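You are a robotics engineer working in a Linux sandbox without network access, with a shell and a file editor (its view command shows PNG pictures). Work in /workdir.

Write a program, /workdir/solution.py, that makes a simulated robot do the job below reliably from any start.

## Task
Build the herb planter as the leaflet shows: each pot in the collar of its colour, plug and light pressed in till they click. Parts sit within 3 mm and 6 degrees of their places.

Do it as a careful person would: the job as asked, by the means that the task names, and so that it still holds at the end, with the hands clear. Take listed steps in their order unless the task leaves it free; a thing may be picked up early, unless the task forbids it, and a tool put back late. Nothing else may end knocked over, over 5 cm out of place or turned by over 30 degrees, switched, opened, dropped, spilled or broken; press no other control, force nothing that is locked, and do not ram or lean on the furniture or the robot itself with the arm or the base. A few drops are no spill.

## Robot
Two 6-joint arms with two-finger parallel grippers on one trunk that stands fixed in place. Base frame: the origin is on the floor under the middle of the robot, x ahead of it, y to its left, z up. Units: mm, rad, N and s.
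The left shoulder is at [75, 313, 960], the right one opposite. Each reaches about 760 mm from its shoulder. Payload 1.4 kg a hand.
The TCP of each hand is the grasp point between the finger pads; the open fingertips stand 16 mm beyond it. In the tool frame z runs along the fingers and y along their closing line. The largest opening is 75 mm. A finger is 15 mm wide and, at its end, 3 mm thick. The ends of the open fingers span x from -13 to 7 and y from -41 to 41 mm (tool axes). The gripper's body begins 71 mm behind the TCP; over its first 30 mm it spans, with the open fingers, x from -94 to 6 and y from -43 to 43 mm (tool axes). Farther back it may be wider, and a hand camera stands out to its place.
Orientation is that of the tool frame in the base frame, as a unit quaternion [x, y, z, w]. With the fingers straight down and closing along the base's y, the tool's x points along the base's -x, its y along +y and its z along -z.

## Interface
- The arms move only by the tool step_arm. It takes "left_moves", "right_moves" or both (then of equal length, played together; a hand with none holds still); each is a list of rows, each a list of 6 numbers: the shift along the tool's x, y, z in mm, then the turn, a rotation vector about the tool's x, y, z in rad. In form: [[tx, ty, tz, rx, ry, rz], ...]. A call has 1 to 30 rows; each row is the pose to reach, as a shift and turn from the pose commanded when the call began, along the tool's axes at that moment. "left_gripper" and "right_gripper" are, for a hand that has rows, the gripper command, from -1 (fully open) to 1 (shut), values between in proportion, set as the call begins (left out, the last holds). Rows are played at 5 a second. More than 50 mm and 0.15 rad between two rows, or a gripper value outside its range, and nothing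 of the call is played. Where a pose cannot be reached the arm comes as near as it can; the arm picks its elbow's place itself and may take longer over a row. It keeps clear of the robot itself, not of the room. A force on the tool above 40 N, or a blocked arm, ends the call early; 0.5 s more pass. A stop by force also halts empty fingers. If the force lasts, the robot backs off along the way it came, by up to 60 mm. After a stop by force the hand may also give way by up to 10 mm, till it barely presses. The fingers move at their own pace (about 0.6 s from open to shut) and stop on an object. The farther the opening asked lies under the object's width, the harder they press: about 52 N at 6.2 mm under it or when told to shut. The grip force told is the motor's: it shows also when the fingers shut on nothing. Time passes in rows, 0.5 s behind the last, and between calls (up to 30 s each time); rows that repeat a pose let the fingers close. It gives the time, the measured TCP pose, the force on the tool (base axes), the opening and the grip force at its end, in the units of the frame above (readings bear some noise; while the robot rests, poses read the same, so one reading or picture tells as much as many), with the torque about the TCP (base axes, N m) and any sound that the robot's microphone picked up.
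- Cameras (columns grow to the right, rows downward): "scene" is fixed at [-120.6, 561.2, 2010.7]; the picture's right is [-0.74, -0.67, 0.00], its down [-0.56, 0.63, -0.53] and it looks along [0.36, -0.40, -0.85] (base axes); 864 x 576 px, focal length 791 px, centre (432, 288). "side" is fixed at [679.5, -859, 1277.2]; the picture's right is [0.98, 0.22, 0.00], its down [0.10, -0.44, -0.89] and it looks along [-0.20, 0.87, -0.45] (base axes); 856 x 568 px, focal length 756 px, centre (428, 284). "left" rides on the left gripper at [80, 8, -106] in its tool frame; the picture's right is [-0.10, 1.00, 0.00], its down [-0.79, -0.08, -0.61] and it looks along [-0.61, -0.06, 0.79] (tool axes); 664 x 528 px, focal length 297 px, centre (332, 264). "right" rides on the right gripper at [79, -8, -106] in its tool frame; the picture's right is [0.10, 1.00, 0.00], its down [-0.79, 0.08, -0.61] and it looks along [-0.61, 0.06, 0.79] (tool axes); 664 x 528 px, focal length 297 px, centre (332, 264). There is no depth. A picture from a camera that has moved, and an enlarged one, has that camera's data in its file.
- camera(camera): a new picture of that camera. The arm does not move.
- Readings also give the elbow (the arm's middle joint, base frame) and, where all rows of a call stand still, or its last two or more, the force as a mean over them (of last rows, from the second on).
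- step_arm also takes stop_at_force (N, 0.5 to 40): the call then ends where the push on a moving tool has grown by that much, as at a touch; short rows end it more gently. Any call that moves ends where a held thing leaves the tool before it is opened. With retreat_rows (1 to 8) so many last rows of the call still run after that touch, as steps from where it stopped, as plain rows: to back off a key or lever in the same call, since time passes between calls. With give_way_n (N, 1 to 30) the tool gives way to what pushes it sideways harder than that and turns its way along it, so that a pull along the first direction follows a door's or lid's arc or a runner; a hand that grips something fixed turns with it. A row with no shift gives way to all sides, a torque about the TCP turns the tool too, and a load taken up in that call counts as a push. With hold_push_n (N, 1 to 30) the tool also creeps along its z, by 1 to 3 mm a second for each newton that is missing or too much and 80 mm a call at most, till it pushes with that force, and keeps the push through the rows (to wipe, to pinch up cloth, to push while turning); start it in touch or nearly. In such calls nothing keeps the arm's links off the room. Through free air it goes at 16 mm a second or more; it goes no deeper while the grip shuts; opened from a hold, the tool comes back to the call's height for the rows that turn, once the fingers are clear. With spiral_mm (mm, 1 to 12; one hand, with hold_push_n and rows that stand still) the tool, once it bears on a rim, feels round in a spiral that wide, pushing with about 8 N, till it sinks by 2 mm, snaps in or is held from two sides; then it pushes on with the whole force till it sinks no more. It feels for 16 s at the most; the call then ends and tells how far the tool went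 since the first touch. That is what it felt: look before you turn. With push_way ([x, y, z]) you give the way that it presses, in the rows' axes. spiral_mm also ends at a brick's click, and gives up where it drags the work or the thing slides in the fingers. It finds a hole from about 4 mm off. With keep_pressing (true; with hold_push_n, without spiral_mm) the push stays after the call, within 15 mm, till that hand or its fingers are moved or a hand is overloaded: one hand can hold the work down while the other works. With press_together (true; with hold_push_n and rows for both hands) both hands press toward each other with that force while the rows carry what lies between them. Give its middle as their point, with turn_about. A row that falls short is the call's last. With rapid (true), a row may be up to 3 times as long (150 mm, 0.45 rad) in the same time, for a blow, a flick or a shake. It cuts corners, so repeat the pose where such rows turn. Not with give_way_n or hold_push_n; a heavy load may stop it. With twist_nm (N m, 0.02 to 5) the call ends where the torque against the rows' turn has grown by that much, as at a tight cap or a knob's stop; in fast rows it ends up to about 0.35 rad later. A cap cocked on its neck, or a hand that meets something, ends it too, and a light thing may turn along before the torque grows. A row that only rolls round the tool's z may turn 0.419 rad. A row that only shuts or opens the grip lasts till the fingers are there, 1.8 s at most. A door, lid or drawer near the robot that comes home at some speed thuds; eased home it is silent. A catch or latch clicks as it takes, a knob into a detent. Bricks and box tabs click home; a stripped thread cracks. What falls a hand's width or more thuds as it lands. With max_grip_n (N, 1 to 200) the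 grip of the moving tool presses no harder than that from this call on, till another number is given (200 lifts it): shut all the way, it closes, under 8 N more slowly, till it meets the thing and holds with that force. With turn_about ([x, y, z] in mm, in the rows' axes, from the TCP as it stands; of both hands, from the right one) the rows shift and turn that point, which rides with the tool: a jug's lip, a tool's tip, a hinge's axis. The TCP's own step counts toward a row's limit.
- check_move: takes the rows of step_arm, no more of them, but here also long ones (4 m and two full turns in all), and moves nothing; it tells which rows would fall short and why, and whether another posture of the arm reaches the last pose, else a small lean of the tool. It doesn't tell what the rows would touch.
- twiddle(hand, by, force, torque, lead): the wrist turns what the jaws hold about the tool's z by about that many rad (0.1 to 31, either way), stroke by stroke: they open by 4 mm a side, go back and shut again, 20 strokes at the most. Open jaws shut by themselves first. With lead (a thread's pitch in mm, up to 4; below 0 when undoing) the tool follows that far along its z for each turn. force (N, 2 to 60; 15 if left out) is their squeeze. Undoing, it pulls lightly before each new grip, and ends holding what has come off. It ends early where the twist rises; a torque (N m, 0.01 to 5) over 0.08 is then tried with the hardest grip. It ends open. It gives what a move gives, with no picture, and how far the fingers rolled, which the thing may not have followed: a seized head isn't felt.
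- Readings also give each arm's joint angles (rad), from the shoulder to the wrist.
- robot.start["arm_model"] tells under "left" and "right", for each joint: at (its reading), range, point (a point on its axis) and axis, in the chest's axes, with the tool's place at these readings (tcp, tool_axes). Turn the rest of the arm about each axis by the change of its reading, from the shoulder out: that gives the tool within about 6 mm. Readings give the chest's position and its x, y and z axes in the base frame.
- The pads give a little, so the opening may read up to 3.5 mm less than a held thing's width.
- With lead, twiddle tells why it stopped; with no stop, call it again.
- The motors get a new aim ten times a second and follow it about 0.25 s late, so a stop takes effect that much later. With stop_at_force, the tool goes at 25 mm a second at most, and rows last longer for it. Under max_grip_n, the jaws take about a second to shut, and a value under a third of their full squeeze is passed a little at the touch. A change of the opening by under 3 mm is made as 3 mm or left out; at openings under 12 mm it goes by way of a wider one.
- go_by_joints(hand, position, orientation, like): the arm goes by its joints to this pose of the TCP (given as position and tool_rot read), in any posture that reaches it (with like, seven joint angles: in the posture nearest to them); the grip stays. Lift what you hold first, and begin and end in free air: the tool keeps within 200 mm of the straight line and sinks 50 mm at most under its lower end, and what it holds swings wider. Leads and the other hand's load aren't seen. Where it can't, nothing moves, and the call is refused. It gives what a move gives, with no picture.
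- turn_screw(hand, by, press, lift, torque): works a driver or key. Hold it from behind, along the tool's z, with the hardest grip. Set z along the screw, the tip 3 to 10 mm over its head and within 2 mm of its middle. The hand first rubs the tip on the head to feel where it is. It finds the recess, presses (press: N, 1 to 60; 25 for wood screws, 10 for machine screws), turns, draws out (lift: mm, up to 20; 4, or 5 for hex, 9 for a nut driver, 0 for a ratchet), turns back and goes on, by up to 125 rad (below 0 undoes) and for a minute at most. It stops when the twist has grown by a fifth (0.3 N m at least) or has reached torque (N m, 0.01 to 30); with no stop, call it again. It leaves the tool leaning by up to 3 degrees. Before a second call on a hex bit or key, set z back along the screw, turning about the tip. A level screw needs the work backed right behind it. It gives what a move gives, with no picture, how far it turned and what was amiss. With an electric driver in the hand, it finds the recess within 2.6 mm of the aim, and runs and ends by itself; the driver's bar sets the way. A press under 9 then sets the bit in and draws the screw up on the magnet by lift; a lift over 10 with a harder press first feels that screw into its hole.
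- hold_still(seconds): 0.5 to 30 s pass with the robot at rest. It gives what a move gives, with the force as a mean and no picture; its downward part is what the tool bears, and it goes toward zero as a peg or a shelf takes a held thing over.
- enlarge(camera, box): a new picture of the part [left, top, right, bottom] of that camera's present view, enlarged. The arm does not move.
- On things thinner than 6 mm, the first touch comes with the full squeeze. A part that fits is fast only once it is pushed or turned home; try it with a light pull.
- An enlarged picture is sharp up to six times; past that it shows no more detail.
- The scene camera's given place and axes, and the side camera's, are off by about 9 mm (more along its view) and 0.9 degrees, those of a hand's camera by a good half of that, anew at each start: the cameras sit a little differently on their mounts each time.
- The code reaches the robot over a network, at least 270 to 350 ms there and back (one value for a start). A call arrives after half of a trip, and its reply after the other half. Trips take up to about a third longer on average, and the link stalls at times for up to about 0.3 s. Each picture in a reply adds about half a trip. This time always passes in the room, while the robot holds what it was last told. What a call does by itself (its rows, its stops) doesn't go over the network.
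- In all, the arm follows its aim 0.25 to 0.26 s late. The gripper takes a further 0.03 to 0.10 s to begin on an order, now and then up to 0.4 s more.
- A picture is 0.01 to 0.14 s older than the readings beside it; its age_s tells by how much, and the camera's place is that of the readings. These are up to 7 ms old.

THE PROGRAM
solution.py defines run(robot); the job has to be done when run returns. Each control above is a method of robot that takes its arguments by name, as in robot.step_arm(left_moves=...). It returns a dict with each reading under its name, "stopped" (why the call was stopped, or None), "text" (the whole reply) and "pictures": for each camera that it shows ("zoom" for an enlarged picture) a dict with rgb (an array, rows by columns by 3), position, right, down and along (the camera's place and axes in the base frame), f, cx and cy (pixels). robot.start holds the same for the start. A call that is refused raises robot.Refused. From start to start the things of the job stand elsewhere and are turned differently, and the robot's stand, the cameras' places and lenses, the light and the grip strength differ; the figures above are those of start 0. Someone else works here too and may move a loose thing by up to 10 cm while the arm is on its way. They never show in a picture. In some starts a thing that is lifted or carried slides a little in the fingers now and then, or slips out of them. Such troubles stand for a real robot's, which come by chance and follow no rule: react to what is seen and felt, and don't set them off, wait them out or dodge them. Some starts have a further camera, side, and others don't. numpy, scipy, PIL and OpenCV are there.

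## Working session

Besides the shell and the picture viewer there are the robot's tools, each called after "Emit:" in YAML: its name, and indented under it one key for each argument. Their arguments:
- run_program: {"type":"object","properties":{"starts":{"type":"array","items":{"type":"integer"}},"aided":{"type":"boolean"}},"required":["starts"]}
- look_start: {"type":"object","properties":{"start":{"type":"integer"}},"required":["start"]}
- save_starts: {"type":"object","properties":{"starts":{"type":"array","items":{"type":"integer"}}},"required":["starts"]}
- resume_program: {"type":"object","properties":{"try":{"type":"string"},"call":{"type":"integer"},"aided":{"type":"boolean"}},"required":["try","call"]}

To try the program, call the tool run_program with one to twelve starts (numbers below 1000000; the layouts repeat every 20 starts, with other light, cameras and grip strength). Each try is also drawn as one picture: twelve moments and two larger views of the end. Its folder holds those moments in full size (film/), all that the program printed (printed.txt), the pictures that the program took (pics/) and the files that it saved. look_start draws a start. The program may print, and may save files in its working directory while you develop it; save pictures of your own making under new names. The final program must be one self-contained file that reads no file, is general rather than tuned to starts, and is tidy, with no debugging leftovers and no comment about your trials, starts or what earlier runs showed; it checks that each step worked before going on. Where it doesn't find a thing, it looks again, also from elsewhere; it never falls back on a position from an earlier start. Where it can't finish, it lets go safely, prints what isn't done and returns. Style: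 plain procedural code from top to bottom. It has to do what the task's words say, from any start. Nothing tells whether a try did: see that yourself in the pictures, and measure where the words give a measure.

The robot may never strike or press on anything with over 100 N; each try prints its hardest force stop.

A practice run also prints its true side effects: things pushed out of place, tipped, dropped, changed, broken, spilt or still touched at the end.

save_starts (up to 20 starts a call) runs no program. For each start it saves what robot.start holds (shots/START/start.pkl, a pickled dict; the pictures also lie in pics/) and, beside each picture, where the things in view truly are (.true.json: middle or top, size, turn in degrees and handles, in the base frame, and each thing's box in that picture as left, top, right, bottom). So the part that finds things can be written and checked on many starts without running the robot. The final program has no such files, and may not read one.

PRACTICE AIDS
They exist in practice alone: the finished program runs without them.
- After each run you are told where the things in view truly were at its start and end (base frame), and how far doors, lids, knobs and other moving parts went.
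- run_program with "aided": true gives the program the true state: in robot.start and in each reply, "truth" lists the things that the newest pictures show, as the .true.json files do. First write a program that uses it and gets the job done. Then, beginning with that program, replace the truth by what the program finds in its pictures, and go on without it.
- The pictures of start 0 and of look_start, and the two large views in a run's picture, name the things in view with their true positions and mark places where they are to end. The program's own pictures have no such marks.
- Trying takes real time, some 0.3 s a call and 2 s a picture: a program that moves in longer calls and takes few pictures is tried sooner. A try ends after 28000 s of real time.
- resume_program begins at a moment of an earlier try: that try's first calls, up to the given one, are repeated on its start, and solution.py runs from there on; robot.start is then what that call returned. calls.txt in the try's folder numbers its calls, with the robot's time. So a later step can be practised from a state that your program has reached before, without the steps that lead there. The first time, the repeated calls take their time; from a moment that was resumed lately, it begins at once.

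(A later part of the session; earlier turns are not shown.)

```bash
cd /workdir; ls; ls w src runs; cat src/p1_model.py
```

```text
pics
runs
shots
solution.py
src
start0
w
runs:
002_start1
003_start1
004_start1
004_start16
004_start18
004_start3

src:
p1_model.py
p2_world.py

w:
__pycache__
a.png
b.png
ba.py
ba0.pkl
ba1.pkl
ba2.pkl
ba2.py
ba3.py
c.png
cols.py
d.png
dbg.py
dev.py
errm.py
fing.py
fing2.py
geo.py
hand.py
handfit.pkl
kin.py
lm.py
mk.sh
mont.py
rect.py
scenes0.png
scenes12.png
scenes16.png
scenes4.png
scenes8.png
sol.py
t1.py
t2.py
vis.py
"""Builds the herb planter: deck, four pots, water gauge, filler plug, light.

The parts' shapes are known; where they are is found in the pictures. Every look
fits the shapes' edges to the pictures, and so corrects the parts' poses, the
cameras' poses and the arms' joint errors together. Units: mm, rad, N.
"""
import itertools

import cv2
import numpy as np
from scipy.spatial import ConvexHull
from scipy.spatial.transform import Rotation

DEG = np.pi / 180
UP = np.array([0., 0., 1.])


class Trouble(Exception):
    """A step that cannot be finished."""


# ---------------------------------------------------------------- poses (4 x 4 matrices)

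def turn(vector):
    return cv2.Rodrigues(np.array(vector, float))[0]


def pose(position=(0, 0, 0), axes=np.eye(3)):
    T = np.eye(4)
    T[:3, :3], T[:3, 3] = axes, position
    return T


def upright(x, y, z, yaw=0.):
    return pose((x, y, z), turn([0, 0, yaw]))


def inverse(T):
    return pose(-T[:3, :3].T @ T[:3, 3], T[:3, :3].T)


def carried(T, points):
    return np.asarray(points, float) @ T[:3, :3].T + T[:3, 3]


def shifted(T, by):
    return pose(T[:3, 3] + by, T[:3, :3])


def as_step(T):
    """A pose as six numbers: its shift and its rotation vector."""
    return np.r_[T[:3, 3], Rotation.from_matrix(T[:3, :3]).as_rotvec()]


def unit(v):
    return v / np.maximum(np.linalg.norm(v, axis=-1, keepdims=True), 1e-9)


def tilt_of(T):
    return np.arccos(np.clip(T[2, 2], -1, 1))


def heading_of(T):
    return np.arctan2(T[1, 0], T[0, 0])


# ---------------------------------------------------------------- shapes

def hull(colour, corners, bevel=0.):
    """A convex solid: the hull of the corners, grown by the bevel."""
    corners = np.array(corners, float)
    h = ConvexHull(corners)
    edges = [corners[np.delete(h.simplices[i], k)]
             for i, near in enumerate(h.neighbors) for k, j in enumerate(near)
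             if i < j and h.equations[i, :3] @ h.equations[j, :3] < .9999]
    middle = corners.mean(0)
    return dict(colour=colour, bevel=bevel, edges=edges, middle=middle,
                planes=np.unique(h.equations.round(6), axis=0) - [0, 0, 0, bevel],
                radius=np.linalg.norm(corners - middle, axis=1).max() + 2 * bevel)


def box(colour, xs, ys, zs, bevel=0.):
    spans = [(min(span) + bevel, max(span) - bevel) for span in (xs, ys, zs)]
    return hull(colour, list(itertools.product(*spans)), bevel)


def drum(colour, zs, radii, bore=0., at=(0, 0), bevel=0.):
    """An upright cylinder or cone, with a bore if one is given."""
    radii = np.broadcast_to(radii, 2).astype(float)
    return dict(colour=colour, bevel=bevel, zs=zs, radii=radii, bore=bore,
                middle=np.r_[at, np.mean(zs)], radius=np.hypot(radii.max(), (zs[1] - zs[0]) / 2))


def ring(radius, z, count=16, at=(0, 0)):
    a = np.arange(count) * 2 * np.pi / count
    return np.c_[at[0] + radius * np.cos(a), at[1] + radius * np.sin(a), np.full(count, z)]


def frame(half_x, half_y, z, at=(0, 0), pitch=20):
    xs, ys = (np.linspace(-h, h, int(2 * h / pitch) + 2) for h in (half_x, half_y))
    points = [(x, y, z) for x in xs for y in ys if abs(x) == half_x or abs(y) == half_y]
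    return np.array(points) + np.r_[at, 0]


# Each part's origin is the middle of its foot. The x of trough and deck points to the
# end with the small holes, their y to the back, where the light's socket is.
COLLARS = {"green": (-125, 0), "purple": (-60, 0), "yellow": (5, 0), "orange": (70, 0)}
POTS = {"parsley pot": "orange", "chive pot": "yellow", "thyme pot": "purple", "basil pot": "green"}
GAUGE_HOLE, PLUG_HOLE, SOCKET = (133, 20), (133, -20), (0, 60.4)
RIM, LEDGE, PLATE, COLLAR, BUSH = 70, 62, 5, 14, 9


def part_shapes():
    shapes = {
        "board": [box("board", (-395, 395), (-165, 165), (-11, 0), .5)],
        "trough": [box("white", (-165, 165), (-50, -46), (0, RIM), 1),
                   box("white", (-165, 165), (46, 50), (0, RIM), 1),
                   box("white", (-165, -161), (-50, 50), (0, RIM), 1),
                   box("white", (161, 165), (-50, 50), (0, RIM), 1),
                   box("white", (-163, 163), (-48, 48), (0, 4)),
                   box("white", (-14.4, 14.4), (49, 70.8), (25, RIM), .5)],
        "deck": [box("deck", (-160, 160), (-45, 45), (0, PLATE))],
        "plug": [drum("blue", (0, 8), (9.2, 10), bevel=.3), drum("blue", (8, 21.2), 13.3, bevel=1)],
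        "gauge": [drum("white", (0, 45), 6, bevel=.5), drum("white", (45, 58), 10.5, bevel=.5),
                  drum("glass", (58, 85.6), 6, bevel=.5)],
        "gauge holder": [drum("wood", (0, 46), 13.6, bevel=.5)],
        "light": [box("metal", (-9.8, 9.8), (-5.9, 5.9), (0, 170.5), .8),
                  box("white", (-9.8, 9.8), (-50, 5.9), (170.5, 180), 2),
                  box("white", (-95.1, 95.1), (-76.2, -45), (168.4, 182.2), 5)],
        "light holder": [box("wood", (-16, 16), (-14.5, 14.5), (0, 35), .5)]}
    for pot, colour in POTS.items():
        shapes["deck"] += [drum("dark", (0, PLATE - .01), 22.1, 22, COLLARS[colour]),
                           drum(colour, (PLATE, COLLAR), 25.9, 22, COLLARS[colour], .4)]
        shapes[pot] = [drum(colour, (0, 45), (16.5, 21.3)), drum(colour, (45, 60), 25.45, 22.3, bevel=.5),
                       drum("soil", (46, 56), 22.4)]
    for at, bore in ((GAUGE_HOLE, 6.5), (PLUG_HOLE, 10.5)):
        shapes["deck"] += [drum("dark", (0, BUSH - .5), bore + .1, bore, at),
                           drum("deck", (PLATE, BUSH), bore + 4, bore + .05, at)]
    shapes["deck"][0]["holes"] = [(s["middle"], s["bore"]) for s in shapes["deck"] if s["colour"] == "dark"]
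    return shapes


# A finger's end: x and z of its corners in the tool frame, and its thickness there.
FINGER_END = [(-7.5, 16, 2.5), (3.5, 16, 2.5), (5.5, -12, 8), (-31, -12, 8)]
FINGER_ROOT = [(5.5, -12, 8), (-31, -12, 8), (7, -66, 30), (-97, -66, 30), (-97, -56, 30)]


def hand_shapes(opening, margin):
    shapes = [hull("robot", [(x, side * (opening / 2 + y), z) for x, z, thick in outline for y in (0, thick)], margin)
              for outline in (FINGER_END, FINGER_ROOT) for side in (1, -1)]
    return shapes + [box("robot", (-96, 8), (-46, 46), (-92, -66)), box("robot", (-92, -10), (-36, 36), (-205, -92)),
                     box("robot", (-10, 80), (-12, 12), (-128, -116)), box("robot", (82, 103), (-22, 22), (-135, -108))]


# Colours: log brightness and its spread; log red/green and log blue/green; their spread
# along and across the way of growing saturation.
COLOURS = {"white": (5.4, .22, .01, -.03, .05, .045), "deck": (4.7, .42, .03, -.03, .05, .045),
           "dark": (3.7, .35, .02, -.04, .09, .06), "robot": (3.9, .4, .02, -.02, .06, .05),
           "board": (4.9, .4, .16, -.25, .06, .045), "wood": (4.9, .3, .24, -.44, .07, .045),
           "soil": (4.3, .4, .17, -.22, .09, .06), "red": (4.9, .35, .55, -.03, .16, .07),
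           "green": (4.7, .55, -.46, -.6, .2, .08), "purple": (4.6, .6, .35, .47, .15, .07),
           "yellow": (4.9, .45, .15, -1., .22, .08), "orange": (4.45, .5, .71, -.8, .2, .09),
           "blue": (4.8, .45, -.52, .39, .15, .08)}


def part_marks():
    """For each part: groups of points that show a colour (True) or do not show it (False)."""
    marks = {
        "board": [("board", True, frame(385, 155, 0, pitch=30)), ("board", False, frame(412, 182, 0, pitch=30))],
        "trough": [("white", True, np.vstack([frame(161, 46, RIM), frame(161, 46, 3)])),
                   ("white", False, np.vstack([frame(172, 57, RIM), frame(172, 57, 0)]))],
        "deck": [(colour, True, ring(24, COLLAR, at=at)) for colour, at in COLLARS.items()]
        + [("deck", True, frame(154, 39, PLATE))],
        "plug": [("blue", True, np.vstack([ring(10, 21, 8), ring(5, 15, 4)])), ("blue", False, ring(22, 16))],
        "gauge": [("white", True, ring(8, 57, 8)), ("red", True, ring(1, 70, 3)),
                  ("white", False, ring(20, 52)), ("red", False, ring(13, 70))],
        "light": [("white", True, frame(89, 11, 180, (0, -60.6), 12)), ("white", True, frame(5, 18, 178, (0, -18), 8)),
                  ("white", False, frame(104, 26, 176, (0, -60.6), 12)), ("white", False, frame(19, 10, 176, (0, -10), 8))]}
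    for pot, colour in POTS.items():
        marks[pot] = [(colour, True, ring(24, 59)), (colour, False, ring(14, 60)), (colour, False, ring(36, 56)),
                      ("soil", True, ring(15, 58))]
    return marks


MARKS = part_marks()


def ray_to_solid(solid, eye, ways):
    """How far each ray goes till it meets the solid (inf where it misses)."""
    if "planes" in solid:
        normals, offsets = solid["planes"][:, :3], solid["planes"][:, 3]
        slope = ways @ normals.T + 1e-12
        t = -(normals @ eye + offsets) / slope
        enter, leave = np.where(slope < 0, t, -np.inf).max(1), np.where(slope > 0, t, np.inf).min(1)
        met = (enter < leave) & (enter > 0)
        for middle, bore in solid.get("holes", ()):
            met &= np.linalg.norm((eye + enter[:, None] * ways - middle)[:, :2], axis=1) > bore + .01
        return np.where(met, enter, np.inf)
    (z0, z1), (r0, r1), bore = solid["zs"], solid["radii"], solid["bore"]
    eye = eye - np.r_[solid["middle"][:2], z0]
    found = []
    for z, radius in ((0, r0), (z1 - z0, r1)):
        t = (z - eye[2]) / (ways[:, 2] + 1e-12)
        off = np.linalg.norm(eye[:2] + t[:, None] * ways[:, :2], axis=1)
        found.append(np.where((off <= radius) & (off >= bore), t, np.inf))
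    for radius, taper, sign in ((r0, (r1 - r0) / (z1 - z0), -1), (bore, 0, 1))[:2 if bore else 1]:
        level = radius + taper * eye[2]
        a = ways[:, 0] ** 2 + ways[:, 1] ** 2 - (taper * ways[:, 2]) ** 2 + 1e-12
        b = ways[:, :2] @ eye[:2] - taper * level * ways[:, 2]
        root = b * b - a * (eye[:2] @ eye[:2] - level * level)
        t = (-b + sign * np.sqrt(np.maximum(root, 0))) / a
        z = eye[2] + t * ways[:, 2]
        found.append(np.where((root > 0) & (z >= 0) & (z <= z1 - z0), t, np.inf))
    return np.where(np.array(found) > 0, found, np.inf).min(0)


def distance_to_solid(solid, points):
    """About how far each point lies outside the solid (below 0: inside)."""
    if "planes" in solid:
        over = points @ solid["planes"][:, :3].T + solid["planes"][:, 3]
    else:
        off = np.linalg.norm(points[:, :2] - solid["middle"][:2], axis=1)
        over = np.c_[off - np.interp(points[:, 2], solid["zs"], solid["radii"]),
                     solid["zs"][0] - points[:, 2], points[:, 2] - solid["zs"][1]]
    two = np.sort(over, axis=1)[:, -2:]
    return np.where(two[:, 0] > 0, np.minimum(np.hypot(*two.T), 1.25 * two[:, 1]), two[:, 1])


def edge_points(solid, eye, pitch):
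    """Points along the solid's edges and outline as seen from the eye: places, tangents, edge numbers."""
    bevel, lines, runs = solid["bevel"], solid.get("edges", []), []
    if "zs" in solid:
        (z0, z1), (r0, r1), bore, at = solid["zs"], solid["radii"], solid["bore"], solid["middle"][:2]
        ends = [(r0 - bevel, z0 + bevel), (r1 - bevel, z1 - bevel)]
        for radius, z in ends + [(bore + bevel, z) for _, z in ends if bore]:
            circle = ring(1, 0, max(12, int(2 * np.pi * radius / pitch)))
            runs.append((circle * radius + np.r_[at, z], np.cross(UP, circle)))
        e = eye - np.r_[at, z0]
        half = np.arccos(np.clip((r0 + (r1 - r0) / (z1 - z0) * e[2]) / np.hypot(*e[:2]), -1, 1))
        lines = [np.array([np.r_[at + radius * np.array([np.cos(a), np.sin(a)]), z] for radius, z in ends])
                 for a in np.arctan2(e[1], e[0]) + np.array([-half, half])]
    for a, b in lines:
        count = max(2, int(np.linalg.norm(b - a) / pitch))
        share = (np.arange(count) + .5) / count * .92 + .04
        runs.append((a + share[:, None] * (b - a), np.tile(unit(b - a), (count, 1))))
    return (np.vstack([r[0] for r in runs]), np.vstack([r[1] for r in runs]),
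            np.concatenate([np.full(len(r[0]), k) for k, r in enumerate(runs)]))


# ---------------------------------------------------------------- the arms

SIDES = {"left": 1, "right": -1}
OTHER = {"left": "right", "right": "left"}
UPPER_ARM, FOREARM, FOREARM_SLANT = 264., np.hypot(245, 60), np.arctan2(60, 245)
SHOULDER_OUT, WRIST, WRIST_TO_TCP = 20., 74., np.array([44., 0, 166.3])
TOOL_AHEAD = np.array([[0, 0, 1], [0, 1, 0], [-1, 0, 0.]])
JOINT_LOW = np.array([-2.5, -1.45, .72, -1.5, -1.42, -1.98])   # the elbow keeps some bend
JOINT_HIGH = np.array([2.5, 2., 2.6, 1.5, 1.42, 1.98])
BASE = {}


def arm_chain(hand, q):
    """The tool's pose at the joint angles q, and each joint's point and axis."""
    base = turn([0, 0, q[0]])
    upper = base @ turn([0, q[1], 0])
    fore = upper @ turn([0, q[2] - FOREARM_SLANT, 0])
    wrist = upper @ turn([0, q[2] + q[3] - np.pi / 2, 0])
    tool = wrist @ turn([0, 0, q[4]]) @ TOOL_AHEAD @ turn([0, 0, q[5]])
    points = np.cumsum([BASE[hand], base[:, 0] * SHOULDER_OUT, upper[:, 2] * UPPER_ARM, fore[:, 2] * FOREARM,
                        wrist[:, 0] * WRIST, np.zeros(3)], axis=0)
    axes = np.array([UP, base[:, 1], base[:, 1], base[:, 1], wrist[:, 2], tool[:, 2]])
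    return pose(points[5] + tool @ WRIST_TO_TCP, tool), points, axes


def joints_for(hand, T):
    """Joint angles for a tool pose; out of reach, the elbow comes out straight."""
    w = T[:3, 3] - T[:3, :3] @ WRIST_TO_TCP - BASE[hand]
    swing = np.arctan2(w[1], w[0])
    tool = turn([0, 0, -swing]) @ T[:3, :3]
    pitch, yaw = np.arctan2(-tool[2, 2], tool[0, 2]), np.arcsin(np.clip(tool[1, 2], -1, 1))
    rest = (turn([0, pitch, 0]) @ turn([0, 0, yaw]) @ TOOL_AHEAD).T @ tool
    out, up = np.hypot(w[0], w[1]) - SHOULDER_OUT - WRIST * np.cos(pitch), w[2] + WRIST * np.sin(pitch)
    bend = np.arccos(np.clip((out ** 2 + up ** 2 - UPPER_ARM ** 2 - FOREARM ** 2) / (2 * UPPER_ARM * FOREARM), -1, 1))
    shoulder = np.arctan2(out, up) - np.arctan2(FOREARM * np.sin(bend), UPPER_ARM + FOREARM * np.cos(bend))
    elbow = bend + FOREARM_SLANT
    return np.array([swing, shoulder, elbow, pitch - shoulder - elbow + np.pi / 2, yaw,
                     np.arctan2(rest[1, 0], rest[0, 0])])


def jacobian(hand, q):
    """Speed of the TCP and turn of the tool (base axes) for each joint."""
    T, points, axes = arm_chain(hand, q)
    return np.vstack([np.cross(axes, T[:3, 3] - points).T, axes.T])


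def leaning(heading, lean):
    """Tool axes with the closing line level and the fingers leaning from straight down toward the heading."""
    return turn([0, 0, heading]) @ turn([0, -lean, 0]) @ np.diag([-1., 1, -1])
```

```bash
cd /workdir; cat src/p2_world.py
```

```text
# ---------------------------------------------------------------- what is known of the world
# Every thing has a pose in its parent's frame and six unknowns (for an arm: its joint
# errors). DOUBT is the covariance of all the unknowns.

THINGS = ["left", "right", "left camera", "right camera", "scene camera", "side camera", *part_shapes()]
SLOT = {name: slice(6 * k, 6 * k + 6) for k, name in enumerate(THINGS)}
DOUBT = np.zeros((6 * len(THINGS),) * 2)
POSE, PARENT, SHAPES = {}, {}, {}
READ, JOINTS, JOINT_ERROR, COMMAND, GRIP, LAST_VIEW = {}, {}, {}, {}, {}, {}
HEARD = []


def where(name):
    if name in SIDES:
        return arm_chain(name, JOINTS[name] + JOINT_ERROR[name])[0]
    return POSE[name] if PARENT[name] is None else where(PARENT[name]) @ POSE[name]


def twists(name):
    """How the thing moves (speed at the base's origin, turn) with each unknown."""
    if name in SIDES:
        motion = np.zeros((6, len(DOUBT)))
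        _, points, axes = arm_chain(name, JOINTS[name] + JOINT_ERROR[name])
        motion[:, SLOT[name]] = np.vstack([np.cross(points, axes).T, axes.T])
        return motion
    motion = twists(PARENT[name]) if PARENT[name] else np.zeros((6, len(DOUBT)))
    T = where(name)
    motion[:, SLOT[name]] = np.block([[T[:3, :3], np.cross(T[:3, 3], T[:3, :3].T).T], [np.zeros((3, 3)), T[:3, :3]]])
    return motion


def loosen(name, shift, angle):
    """Admits that the thing may have moved by so many mm and degrees (one number, or one for each axis)."""
    DOUBT[SLOT[name], SLOT[name]] += np.diag(np.r_[np.broadcast_to(shift, 3), np.broadcast_to(angle, 3) * DEG] ** 2)


def loosen_arm(hand, shift, angle):
    to_joints = np.linalg.pinv(jacobian(hand, JOINTS[hand]) / np.r_[[shift] * 3, [angle * DEG] * 3][:, None])
    DOUBT[SLOT[hand], SLOT[hand]] += to_joints @ to_joints.T


def set_thing(name, parent, T, shift, angle):
    """Puts a thing at the pose T (base frame); from now on it moves with the parent."""
    PARENT[name], POSE[name] = parent, inverse(where(parent)) @ T if parent else T
    DOUBT[SLOT[name], :] = DOUBT[:, SLOT[name]] = 0
    loosen(name, shift, angle)


def forget(name):
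    POSE.pop(name, None)
    PARENT.pop(name, None)


def placed_things():
    return [name for name in SHAPES if name in SIDES or name in POSE]


def correct(change):
    for name in THINGS:
        step = change[SLOT[name]]
        if name in SIDES:
            JOINT_ERROR[name] = JOINT_ERROR[name] + step
        elif name in POSE:
            POSE[name] = POSE[name] @ pose(step[:3], turn(step[3:]))


def take_readings(reply):
    READ.update(reply)
    HEARD.append(reply["text"])
    for hand, side in SIDES.items():
        q = reply[hand + "_joint angles"]
        q = np.array([-side * q[0], q[1], q[3], q[4], side * (q[5] - np.pi / 2), -side * q[6]])
        q = joints_for(hand, pose(reply[hand + "_position"], arm_chain(hand, q)[0][:3, :3]))
        moved = np.abs(q - JOINTS.get(hand, q))
        DOUBT[SLOT[hand], SLOT[hand]] += np.diag((np.minimum(moved, .004) * [.4, .4, .4, .7, .7, .7]) ** 2
                                                 + moved * .004 ** 2)
        JOINTS[hand] = q
        SHAPES[hand] = hand_shapes(reply[hand + "_grip_width"], 1.)


def camera_pose(picture):
    axes = Rotation.from_matrix(np.c_[picture["right"], picture["down"], picture["along"]])
    return pose(picture["position"], axes.as_matrix())


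def start_world(start):
    for table in (POSE, PARENT, SHAPES, READ, JOINTS, LAST_VIEW, HEARD):
        table.clear()
    DOUBT[:] = 0
    SHAPES.update(part_shapes())
    for hand in SIDES:
        points = np.array(start["arm_model"][hand]["point"])
        BASE[hand] = np.r_[points[0, :2], points[1, 2]] + start["chest position"]
        JOINT_ERROR[hand], GRIP[hand] = np.zeros(6), -1.
    take_readings(start)
    for hand in SIDES:
        COMMAND[hand] = JOINTS[hand]
        loosen_arm(hand, 6, 3)
    for camera, picture in start["pictures"].items():
        on_hand = camera in SIDES
        set_thing(camera + " camera", camera if on_hand else None, camera_pose(picture),
                  4 if on_hand else 10, .4 if on_hand else .8)
        LAST_VIEW[camera] = dict(picture, camera=camera)


# ---------------------------------------------------------------- pictures

def photograph(robot, camera):
    LAST_VIEW[camera] = dict(robot.camera(camera=camera)["pictures"][camera], camera=camera)
    return LAST_VIEW[camera]


def pixels_of(picture, points):
    """Column, row and depth of points (base frame) in the picture."""
    local = carried(inverse(where(picture["camera"] + " camera")), points)
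    centre = np.array([picture["cx"], picture["cy"]]) - .5
    return local[..., :2] / np.maximum(local[..., 2:], 1.) * picture["f"] + centre, local[..., 2]


def in_picture(picture, points, border=3):
    pixels, depth = pixels_of(picture, points)
    size = np.array(picture["rgb"].shape[1::-1])
    return (pixels > border).all(-1) & (pixels < size - 1 - border).all(-1) & (depth > 15)


def close_up(robot, camera, point, radius):
    """An enlarged picture of what lies within the radius round the point."""
    view = LAST_VIEW[camera]
    size = np.array(view["rgb"].shape[1::-1])
    middle, depth = pixels_of(view, point)
    half = size / 2 * np.clip(2 * radius * view["f"] / max(depth, 1) / size[1], 1 / 5, 1)
    middle = np.clip(middle, half, size - half)
    reply = robot.enlarge(camera=camera, box=[int(v) for v in np.r_[middle - half, middle + half]])
    return dict(reply["pictures"]["zoom"], camera=camera)


def first_hits(eye, ways, names):
    """For each ray: the distance to the first solid and that solid's number (-1: none); and the solids."""
    nearest, number, solids = np.full(len(ways), np.inf), np.full(len(ways), -1), []
    for name in names:
        T = where(name)
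        own_eye, own_ways = carried(inverse(T), eye), ways @ T[:3, :3]
        for solid in SHAPES[name]:
            to_middle = solid["middle"] - own_eye
            near = np.nonzero(to_middle @ to_middle - (own_ways @ to_middle) ** 2 < (solid["radius"] + .5) ** 2)[0]
            if len(near):
                t = ray_to_solid(solid, own_eye, own_ways[near])
                first = t < nearest[near]
                nearest[near[first]], number[near[first]] = t[first], len(solids)
            solids.append(solid)
    return nearest, number, solids


def rays_through(picture, pixels):
    flat = (pixels - [picture["cx"] - .5, picture["cy"] - .5]) / picture["f"]
    return unit(np.c_[flat, np.ones(len(flat))]) @ where(picture["camera"] + " camera")[:3, :3].T


def colour_gap(rgb, colour):
    """How unlike the colour each pixel is, in spreads. Glass, metal and the unknown look like anything."""
    if colour not in COLOURS:
        return np.full(rgb.shape[:-1], 2.5)
    bright, bright_spread, red, blue, along, across = COLOURS[colour]
    logs = np.log(rgb + 12.)
    a, b = logs[..., 0] - logs[..., 1] - red, logs[..., 2] - logs[..., 1] - blue
    c, s = unit(np.array([red, blue]))
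    return np.sqrt(((logs.mean(-1) - bright) / bright_spread) ** 2
                   + ((a * c + b * s) / along) ** 2 + ((b * c - a * s) / across) ** 2)


def sample(image, pixels):
    pixels = pixels.astype(np.float32)
    return cv2.remap(image, pixels[..., 0], pixels[..., 1], cv2.INTER_LINEAR)


def expected_edges(picture, names):
    """Points where the picture should show a colour edge of the named things, as a dict of arrays."""
    C = where(picture["camera"] + " camera")
    eye, things, rows = C[:3, 3], placed_things(), []
    for number, (name, solid) in enumerate((name, solid) for name in things for solid in SHAPES[name]):
        if name not in names:
            continue
        T = where(name)
        own_eye = carried(inverse(T), eye)
        pitch = np.clip(7 * np.linalg.norm(own_eye - solid["middle"]) / picture["f"], 1.2, 8)
        points, tangents, edge = edge_points(solid, own_eye, pitch)
        for sign in (1, -1):
            outward = sign * unit(np.cross(tangents, points - own_eye))
            X = carried(T, points + solid["bevel"] * outward)
            columns = [X, tangents @ T[:3, :3].T, outward @ T[:3, :3].T, np.full(len(X), number), edge + 40 * number,
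                       np.full(len(X), solid["bevel"]), np.full(len(X), THINGS.index(name))]
            shown = in_picture(picture, X)
            rows.append([column[shown] for column in columns])
    X, tangents, outward, number, edge, bevel, thing = (np.concatenate(column) for column in zip(*rows))
    pixel, depth = pixels_of(picture, X)
    normal = unit(pixels_of(picture, X + .1 * tangents)[0] - pixel) @ [[0, 1], [-1, 0]]
    normal *= np.sign(((pixels_of(picture, X + .1 * outward)[0] - pixel) * normal).sum(1))[:, None]
    scale, far = picture["f"] / depth, np.linalg.norm(X - eye, axis=1)
    aside = np.maximum(1., (.3 + .45 * bevel) * scale)[:, None] * normal
    t, hit, solids = first_hits(eye, rays_through(picture, np.vstack([pixel - aside, pixel + aside, pixel])), things)
    t, hit = t.reshape(3, -1), hit.reshape(3, -1)
    inner, outer = np.array([s["colour"] for s in solids] + ["unknown"])[hit[:2]]
    keep = ((hit[0] == number) & (inner != outer) & (outer != "robot") & (np.abs(t[0] - far) < 25 + 5 * bevel)
            & (t[2] > far - 2 - 4 * bevel) & (t[1] > far - 6 - 4 * bevel) & (inner != "dark"))
    table = dict(X=X, pixel=pixel, normal=normal, scale=scale, edge=edge, thing=thing, inner=inner, outer=outer)
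    return {key: value[keep] for key, value in table.items()}


def edge_candidates(picture, edges, reach, most=5):
    """The likeliest real edges across each expected one: their offsets in pixels and their merits."""
    if "smooth" not in picture:
        picture["smooth"] = cv2.GaussianBlur(picture["rgb"].astype(np.float32), (0, 0), .7)
    steps = np.arange(-np.ceil(reach.max()) - 4, np.ceil(reach.max()) + 4.1, .5)
    line = edges["pixel"][:, None] + steps[None, :, None] * edges["normal"][:, None]
    along = (edges["normal"] @ [[0, 1], [-1, 0]])[:, None]
    rgb = sum(sample(picture["smooth"], line + k * along) for k in (-1.3, 0, 1.3)) / 3
    gaps = np.zeros((2,) + rgb.shape[:2])
    for gap, colours in zip(gaps, (edges["inner"], edges["outer"])):
        for colour in set(colours):
            gap[colours == colour] = np.minimum(colour_gap(rgb[colours == colour], colour), 9)
    strength = np.linalg.norm(rgb[:, 5:-1] - rgb[:, 1:-5], axis=2)
    before, here, after = strength[:, :-2], strength[:, 1:-1], strength[:, 2:]
    inside, outside = gaps[:, :, :-8], gaps[:, :, 8:]
    change = outside[0] - inside[0] + inside[1] - outside[1]
    change[~np.isin(edges["inner"], list(COLOURS))] += 1.5
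    merit = (np.clip(change / 4, 0, 1) * np.clip((here - 8) / 25, 0, 1)
             / (1 + (inside[0] / 4.5) ** 4) / (1 + (outside[1] / 6) ** 4))
    merit *= (here >= before) & (here > after) & (np.abs(steps[4:-4]) <= reach[:, None])
    offset = steps[4:-4] + .25 * np.clip((before - after) / np.minimum(before - 2 * here + after, -1e-6), -1, 1)
    best = np.argsort(-merit, axis=1)[:, :most]
    return np.take_along_axis(offset, best, 1), np.take_along_axis(merit, best, 1)


def pixel_slopes(picture, edges):
    """How far each expected edge moves across itself, in pixels, with each unknown."""
    camera = picture["camera"] + " camera"
    C = where(camera)
    local = carried(inverse(C), edges["X"])
    g = np.c_[edges["normal"], -(edges["normal"] * local[:, :2]).sum(1) / local[:, 2]] @ C[:3, :3].T
    g = np.c_[g, np.cross(edges["X"], g)] * edges["scale"][:, None]
    slopes = np.zeros((len(g), len(DOUBT)))
    for k in set(edges["thing"]):
        slopes[edges["thing"] == k] = g[edges["thing"] == k] @ (twists(THINGS[k]) - twists(camera))
    return slopes


def best_match(A, offsets, merits, noise, weight, done, starts):
    """Finds the change y that brings the most edges (A y) onto candidates; y + done has a unit prior."""
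    def refine(y, blurs):
        for blur in blurs:
            spread = np.hypot(noise, blur * np.linalg.norm(A, axis=1))
            miss = offsets - (A @ y)[:, None]
            pull = merits / (1 + (miss / (2 * spread[:, None])) ** 2) ** 2
            w = pull.max(1) * weight / spread ** 2
            target = np.take_along_axis(offsets, pull.argmax(1)[:, None], 1)[:, 0]
            information = A.T @ (A * w[:, None]) + np.eye(len(y))
            y = np.linalg.solve(information, A.T @ (w * target) - done)
        return 3 * (pull.max(1) * weight).sum() - ((y + done) ** 2).sum() / 2, y, information

    guesses = np.random.default_rng(0).normal(size=(starts, A.shape[1]))
    found = [refine(np.zeros(A.shape[1]), blurs) for blurs in ([.03, .01, 0, 0], [.3, .2, .1, .06, .03, .01, 0, 0])]
    found += [refine(guess, [.3, .2, .1, .06, .03, .01, 0, 0]) for guess in guesses]
    return max(found, key=lambda f: f[0])[1:]


def fit(pictures, names, rounds=3):
    """Corrects the world by the pictures. Tells, for each named thing, the share of its edges that were found."""
    names = [name for name in names if name in placed_things()]
    scales = np.sqrt(np.diag(DOUBT)) + 1e-9
    values, vectors = np.linalg.eigh(DOUBT / np.outer(scales, scales))
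    root = scales[:, None] * vectors[:, values > 1e-9] * np.sqrt(values[values > 1e-9])
    done, left_over = np.zeros(root.shape[1]), np.eye(root.shape[1])
    for round_ in range(rounds):
        rows = []
        for picture in pictures:
            edges = picture["edges"] = expected_edges(picture, names)
            if len(edges["X"]) < 5:
                continue
            A = pixel_slopes(picture, edges) @ root
            noise = np.hypot(.3, .15 * edges["scale"])
            spread = np.linalg.norm(A, axis=1) * .4 ** round_
            offsets, merits = edge_candidates(picture, edges, np.minimum(3 * spread + 3 * noise + 1.5, 90))
            _, group, count = np.unique(edges["edge"], return_inverse=True, return_counts=True)
            rows.append((A, offsets, merits, noise, count[group] ** -.5, edges["thing"]))
        if not rows:
            return {name: 0. for name in names}
        A, offsets, merits, noise, weight, thing = (np.concatenate(column) for column in zip(*rows))
        values, vectors = np.linalg.eigh(A.T @ (A * (weight / noise ** 2)[:, None]))
        seen = vectors[:, values > .01]
        y, information = best_match(A @ seen, offsets, merits, noise, weight, done @ seen, 24 if round_ == 0 else 0)
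        correct(root @ seen @ y)
        done += seen @ y
        left_over = np.eye(len(done)) + seen @ (np.linalg.inv(information) - np.eye(len(y))) @ seen.T
    DOUBT[:] = root @ left_over @ root.T
    found = ((np.abs(offsets - (A @ seen @ y)[:, None]) < 3 * noise[:, None]) & (merits > .15)).any(1)
    return {name: found[thing == THINGS.index(name)].sum() / ((thing == THINGS.index(name)).sum() + 8) for name in names}


def search(picture, name, base, half_size, pitch, headings):
    """The part's likeliest poses in the picture, best first, as (score, pose).

    They are sought upright on the plane of the pose `base`, within half_size round its origin."""
    points = np.vstack([group[2] for group in MARKS[name]])
    pad = int(np.hypot(points[:, 0], points[:, 1]).max() / pitch) + 2
    nx, ny = (int(h / pitch) for h in half_size)
    grid = np.stack(np.meshgrid(np.arange(-nx - pad, nx + pad + 1), np.arange(-ny - pad, ny + pad + 1), [0],
                                indexing="ij"), -1)[:, :, 0] * float(pitch)
    layers = {}
    for colour, _, group in MARKS[name]:
        if colour not in picture:
            picture[colour] = (1 / (1 + (colour_gap(picture["rgb"], colour) / 2.8) ** 6)).astype(np.float32)
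        for z in set(group[:, 2]):
            layers[colour, z] = sample(picture[colour], pixels_of(picture, carried(base, grid + z * UP))[0])
    found = []
    for heading in headings:
        score = 1.
        for colour, shows, group in MARKS[name]:
            cells = np.round(group @ turn([0, 0, heading]).T / pitch).astype(int) + pad
            share = sum(layers[colour, z][i:i + 2 * nx + 1, j:j + 2 * ny + 1]
                        for (i, j, _), z in zip(cells, group[:, 2])) / len(group)
            score = score * (share if shows else 1 - share)
        for _ in range(3):
            i, j = np.unravel_index(score.argmax(), score.shape)
            found.append((score[i, j] ** (1 / len(MARKS[name])),
                          base @ upright((i - nx) * pitch, (j - ny) * pitch, 0, heading)))
            score[max(i - 8, 0):i + 9, max(j - 8, 0):j + 9] = 0
    return sorted(found, key=lambda f: -f[0])
```

```bash
cd /workdir; cat w/dbg.py w/lm.py w/dev.py w/t2.py w/mk.sh; cat solution.py
```

```text
import numpy as np, cv2, pickle
import sol as S
from lm import sheet
np.set_printoptions(precision=2,suppress=True,linewidth=200)
def overlay(p,names=None,k=1):
    E=S.expected_edges(p,names or [n for n in S.placed_things() if n not in S.SIDES])
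    im=cv2.resize(p['rgb'],None,fx=k,fy=k,interpolation=cv2.INTER_CUBIC)
    if len(E['X'])==0: return im
    noise=np.hypot(.3,.15*E['scale']); o,m=S.edge_candidates(p,E,3*noise+1.5); ok=((np.abs(o)<3*noise[:,None])&(m>.15)).any(1)
    for u,g in zip(E['pixel'],ok):
        cv2.circle(im,tuple(np.round(((u+.5)*k-.5)*16).astype(int).tolist()),18,(0,255,255) if g else (255,0,0),-1,cv2.LINE_AA,4)
    return im
def six(T): return np.r_[T[:3,3],np.degrees(S.as_step(T)[3:])].round(2)
def fmt(d): return ' '.join(f'{k.split()[0][:5]}{"H" if "holder" in k else ""}:{v:.2f}' for k,v in d.items())
import sys,pickle,re
from PIL import Image, ImageDraw
def sheet(out,ims,cols,size=None,names=None):
    ims=[Image.fromarray(i) if not isinstance(i,Image.Image) else i for i in ims]
    if size: ims=[i.resize((size,int(i.height*size/i.width)),Image.LANCZOS) for i in ims]
    w=max(i.width for i in ims);h=max(i.height for i in ims)
    W=Image.new('RGB',(w*cols,h*((len(ims)+cols-1)//cols)))
    for k,i in enumerate(ims):
        i=i.copy()
        if names: ImageDraw.Draw(i).text((3,3),names[k],fill=(255,255,0))
        W.paste(i,((k%cols)*w,(k//cols)*h))
    W.save(out)
if __name__=='__main__':
    L=[p for p in pickle.load(open(sys.argv[1],'rb')) if re.fullmatch(sys.argv[2],p['cam']+':'+p['name'])]
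    sheet('/workdir/w/a.png',[p['rgb'] for p in L],int(sys.argv[3]),int(sys.argv[4]) or None,[p['cam']+':'+p['name'] for p in L])
import numpy as np, pickle, time
from kin import *
np.set_printoptions(precision=2,suppress=True,linewidth=200)
def proj(p, X):
    d=np.array(X,float)-p['position']
    z=d@p['along']
    return np.stack([p['cx']+p['f']*(d@p['right'])/z, p['cy']+p['f']*(d@p['down'])/z],-1)
class D:
    def __init__(s,robot): s.robot=robot; s.r=robot.start; s.log=[]
    def pose(s,h): return np.array(s.r[h+'_position']),Rot.from_quat(s.r[h+'_tool_rot']).as_matrix()
    def move(s,h,p,R,step=30,extra=0,v=False,**kw):
        p0,R0=s.pose(h); t=R0.T@(np.array(p)-p0); w=Rot.from_matrix(R0.T@R).as_rotvec()
        n=int(max(1,np.ceil(np.linalg.norm(t)/step),np.ceil(np.linalg.norm(w)/.12)))
        rows=[(np.r_[t,w]*min(1,(k+1)/n)).tolist() for k in range(n+extra)]
        s.r=s.robot.step_arm(**{h+'_moves':rows},**kw)
        p1,R1=s.pose(h)
        if v or s.r['stopped']: print(h,'t',s.r['clock'],'cmd',np.array(p)-p0,'got',p1-p0,'err',p1-p,np.degrees(Rot.from_matrix(R1@R.T).as_rotvec()),'F',s.r[h+'_contact_force'],s.r['stopped'])
    def shot(s,cam,name,box=None):
        r=s.robot.camera(camera=cam) if box is None else s.robot.enlarge(camera=cam,box=[int(b) for b in box])
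        p=dict(list(r['pictures'].values())[0]); p['cam']=cam; p['name']=name; p['r']={k:v for k,v in s.r.items() if k not in('pictures','text')}
        s.log.append(p); return p
    def zoom(s,cam,name,X,rad):
        p=s.robot.start['pictures'][cam]; u=proj(p,X); H,W=p['rgb'].shape[:2]
        r=max(H/12,rad*p['f']/((np.array(X)-p['position'])@p['along'])); r=min(r,H/2); w=r*W/H
        u=np.clip(u,[w,r],[W-w,H-r])
        return s.shot(cam,name,[u[0]-w,u[1]-r,u[0]+w,u[1]+r])
    def save(s): pickle.dump(s.log,open('log.pkl','wb'))
from dbg import *
import time
H=np.arange(0,360,5)*S.DEG
for s in range(20):
    st=pickle.load(open(f'../shots/{s}/start.pkl','rb')); S.start_world(st); t0=time.time()
    if s==0: print([ (S.where(h)[:3,3]-st[h+'_position']).round(2) for h in S.SIDES], six(S.POSE['left camera']))
    p=S.LAST_VIEW['scene']
    b=max((S.search(p,'board',S.upright(550,0,z),(250,350),8,H[:36])[0] for z in range(660,880,20)),key=lambda f:f[0])
    S.set_thing('board',None,b[1],(10,10,15),(0,0,3)); r0=S.fit([p],['board'])
    B=S.where('board'); o=f'{s} board {b[0]:.2f} {six(b[1])[[0,1,2,5]]} {six(B)[[0,1,2,5]]} {fmt(r0)} |'
    for n,z,hs in(('trough',0,H[:36]),('deck',12,H),('light',0,H),('gauge',2,[0]),('plug',0,[0]),*[(n,0,[0]) for n in S.POTS]):
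        f=S.search(p,n,S.shifted(B,z*S.UP),(395,165),3,hs)
        o+=f' {n[:3]} {f[0][0]:.2f} {f[0][1][:2,3].round().astype(int)}'+(f'{np.degrees(S.heading_of(f[0][1])):.0f}' if len(hs)>1 else f'/{f[1][0]:.2f}')
    print(o,'%.1fs'%(time.time()-t0))
cat /workdir/src/p[0-9]*.py > /workdir/w/sol.py
import sys; sys.path.insert(0,'/workdir/w')
from dev import *
def run(robot):
    d=D(robot)
    d.move('left',[240,490,1010],tool(0,0))
    for cam in ('scene','side'):
        d.shot(cam,'full')
        for n,X,r in [('tl',[580,40,800],75),('tm',[600,-70,800],75),('tr',[580,-180,800],75),('d1',[450,175,785],60),('d2',[550,175,785],60),('d3',[660,175,785],60),('gauge',[550,280,800],60),('light',[600,-360,860],130),('pots',[460,-350,790],70)]:
            d.zoom(cam,n,X,r)
    k=0
    for h,P in (('right',[((450,-300,1000),0,10),((450,-150,950),20,10),((560,-100,920),20,30),((520,-200,900),40,20),((560,-130,900),0,45),((540,0,900),50,40),((450,-330,890),0,0),((400,-350,1050),0,30),((283,-435,1000),0,0)]),
                ('left',[((450,200,980),0,10),((450,100,950),-30,10),((560,0,920),-30,35),((520,175,880),0,20),((520,175,880),50,40),((560,-100,920),-40,50),((480,150,920),-80,20),((500,280,920),0,20)])):
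        for p,az,l in P:
            d.move(h,p,tool(az,l),v=True); d.shot(h,f'h{k}'); 
            if k in(0,2,9,11):
                d.shot(h,f'f{k}',[200,140,464,350])
                for cam in('scene','side'): d.zoom(cam,f'g{k}',np.array(p)+[-20,0,40],90)
            k+=1
    d.save()
```

View /workdir/start0/pics/000_scene.png

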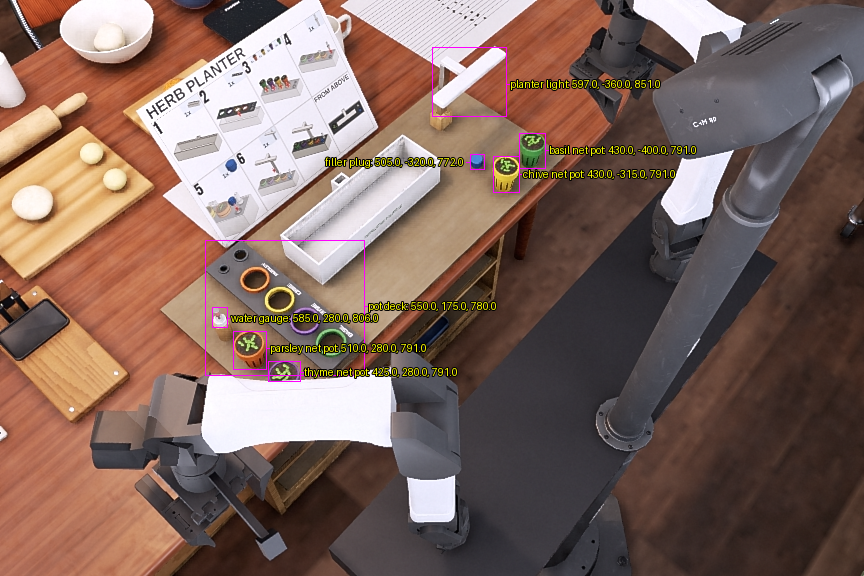

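View /workdir/start0/pics/000_side.png

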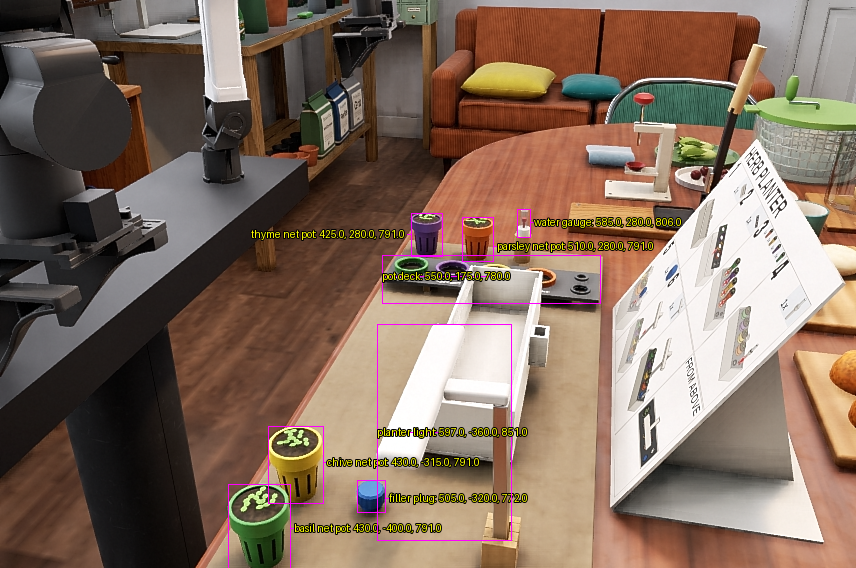

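```bash
cd /workdir/w; python lm.py ../runs/004_start1/log.pkl '(left|right):h.*' 5 400; cat ../shots/0/pics/000_scene.true.json | head -c 3500
```

```text
{"time_s": 0.0, "things": [{"name": "pot deck", "centre": [550.0, 175.0, 780.0], "size": [320.0, 90.0, 14.0], "yaw": 0.0, "tilt": 0, "foot_top_z": [773.0, 787.0], "box": [205, 240, 364, 375]}, {"name": "basil net pot", "centre": [430.0, -400.0, 791.0], "size": [51.0, 51.0, 60.0], "yaw": -90.0, "tilt": 0, "foot_top_z": [761.0, 821.0], "box": [519, 133, 545, 168]}, {"name": "thyme net pot", "centre": [425.0, 280.0, 791.0], "size": [51.0, 51.0, 60.0], "yaw": -90.0, "tilt": 0, "foot_top_z": [761.0, 821.0], "box": [268, 361, 300, 381]}, {"name": "chive net pot", "centre": [430.0, -315.0, 791.0], "size": [51.0, 51.0, 60.0], "yaw": -90.0, "tilt": 0, "foot_top_z": [761.0, 821.0], "box": [493, 156, 519, 192]}, {"name": "parsley net pot", "centre": [510.0, 280.0, 791.0], "size": [51.0, 51.0, 60.0], "yaw": -90.0, "tilt": 0, "foot_top_z": [761.0, 821.0], "box": [233, 331, 266, 369]}, {"name": "water gauge", "centre": [585.0, 280.0, 806.0], "size": [21.0, 21.0, 86.0], "yaw": -90.0, "tilt": 0, "foot_top_z": [763.0, 849.0], "box": [212, 307, 227, 327]}, {"name": "filler plug", "centre": [505.0, -320.0, 772.0], "size": [27.0, 27.0, 22.0], "yaw": -90.0, "tilt": 0, "foot_top_z": [761.0, 783.0], "box": [470, 154, 484, 169]}, {"name": "planter light", "centre": [597.0, -360.0, 851.0], "size": [190.0, 82.0, 182.0], "yaw": -90.0, "tilt": 2, "foot_top_z": [758.0, 943.0], "box": [432, 47, 506, 116]}]}
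```

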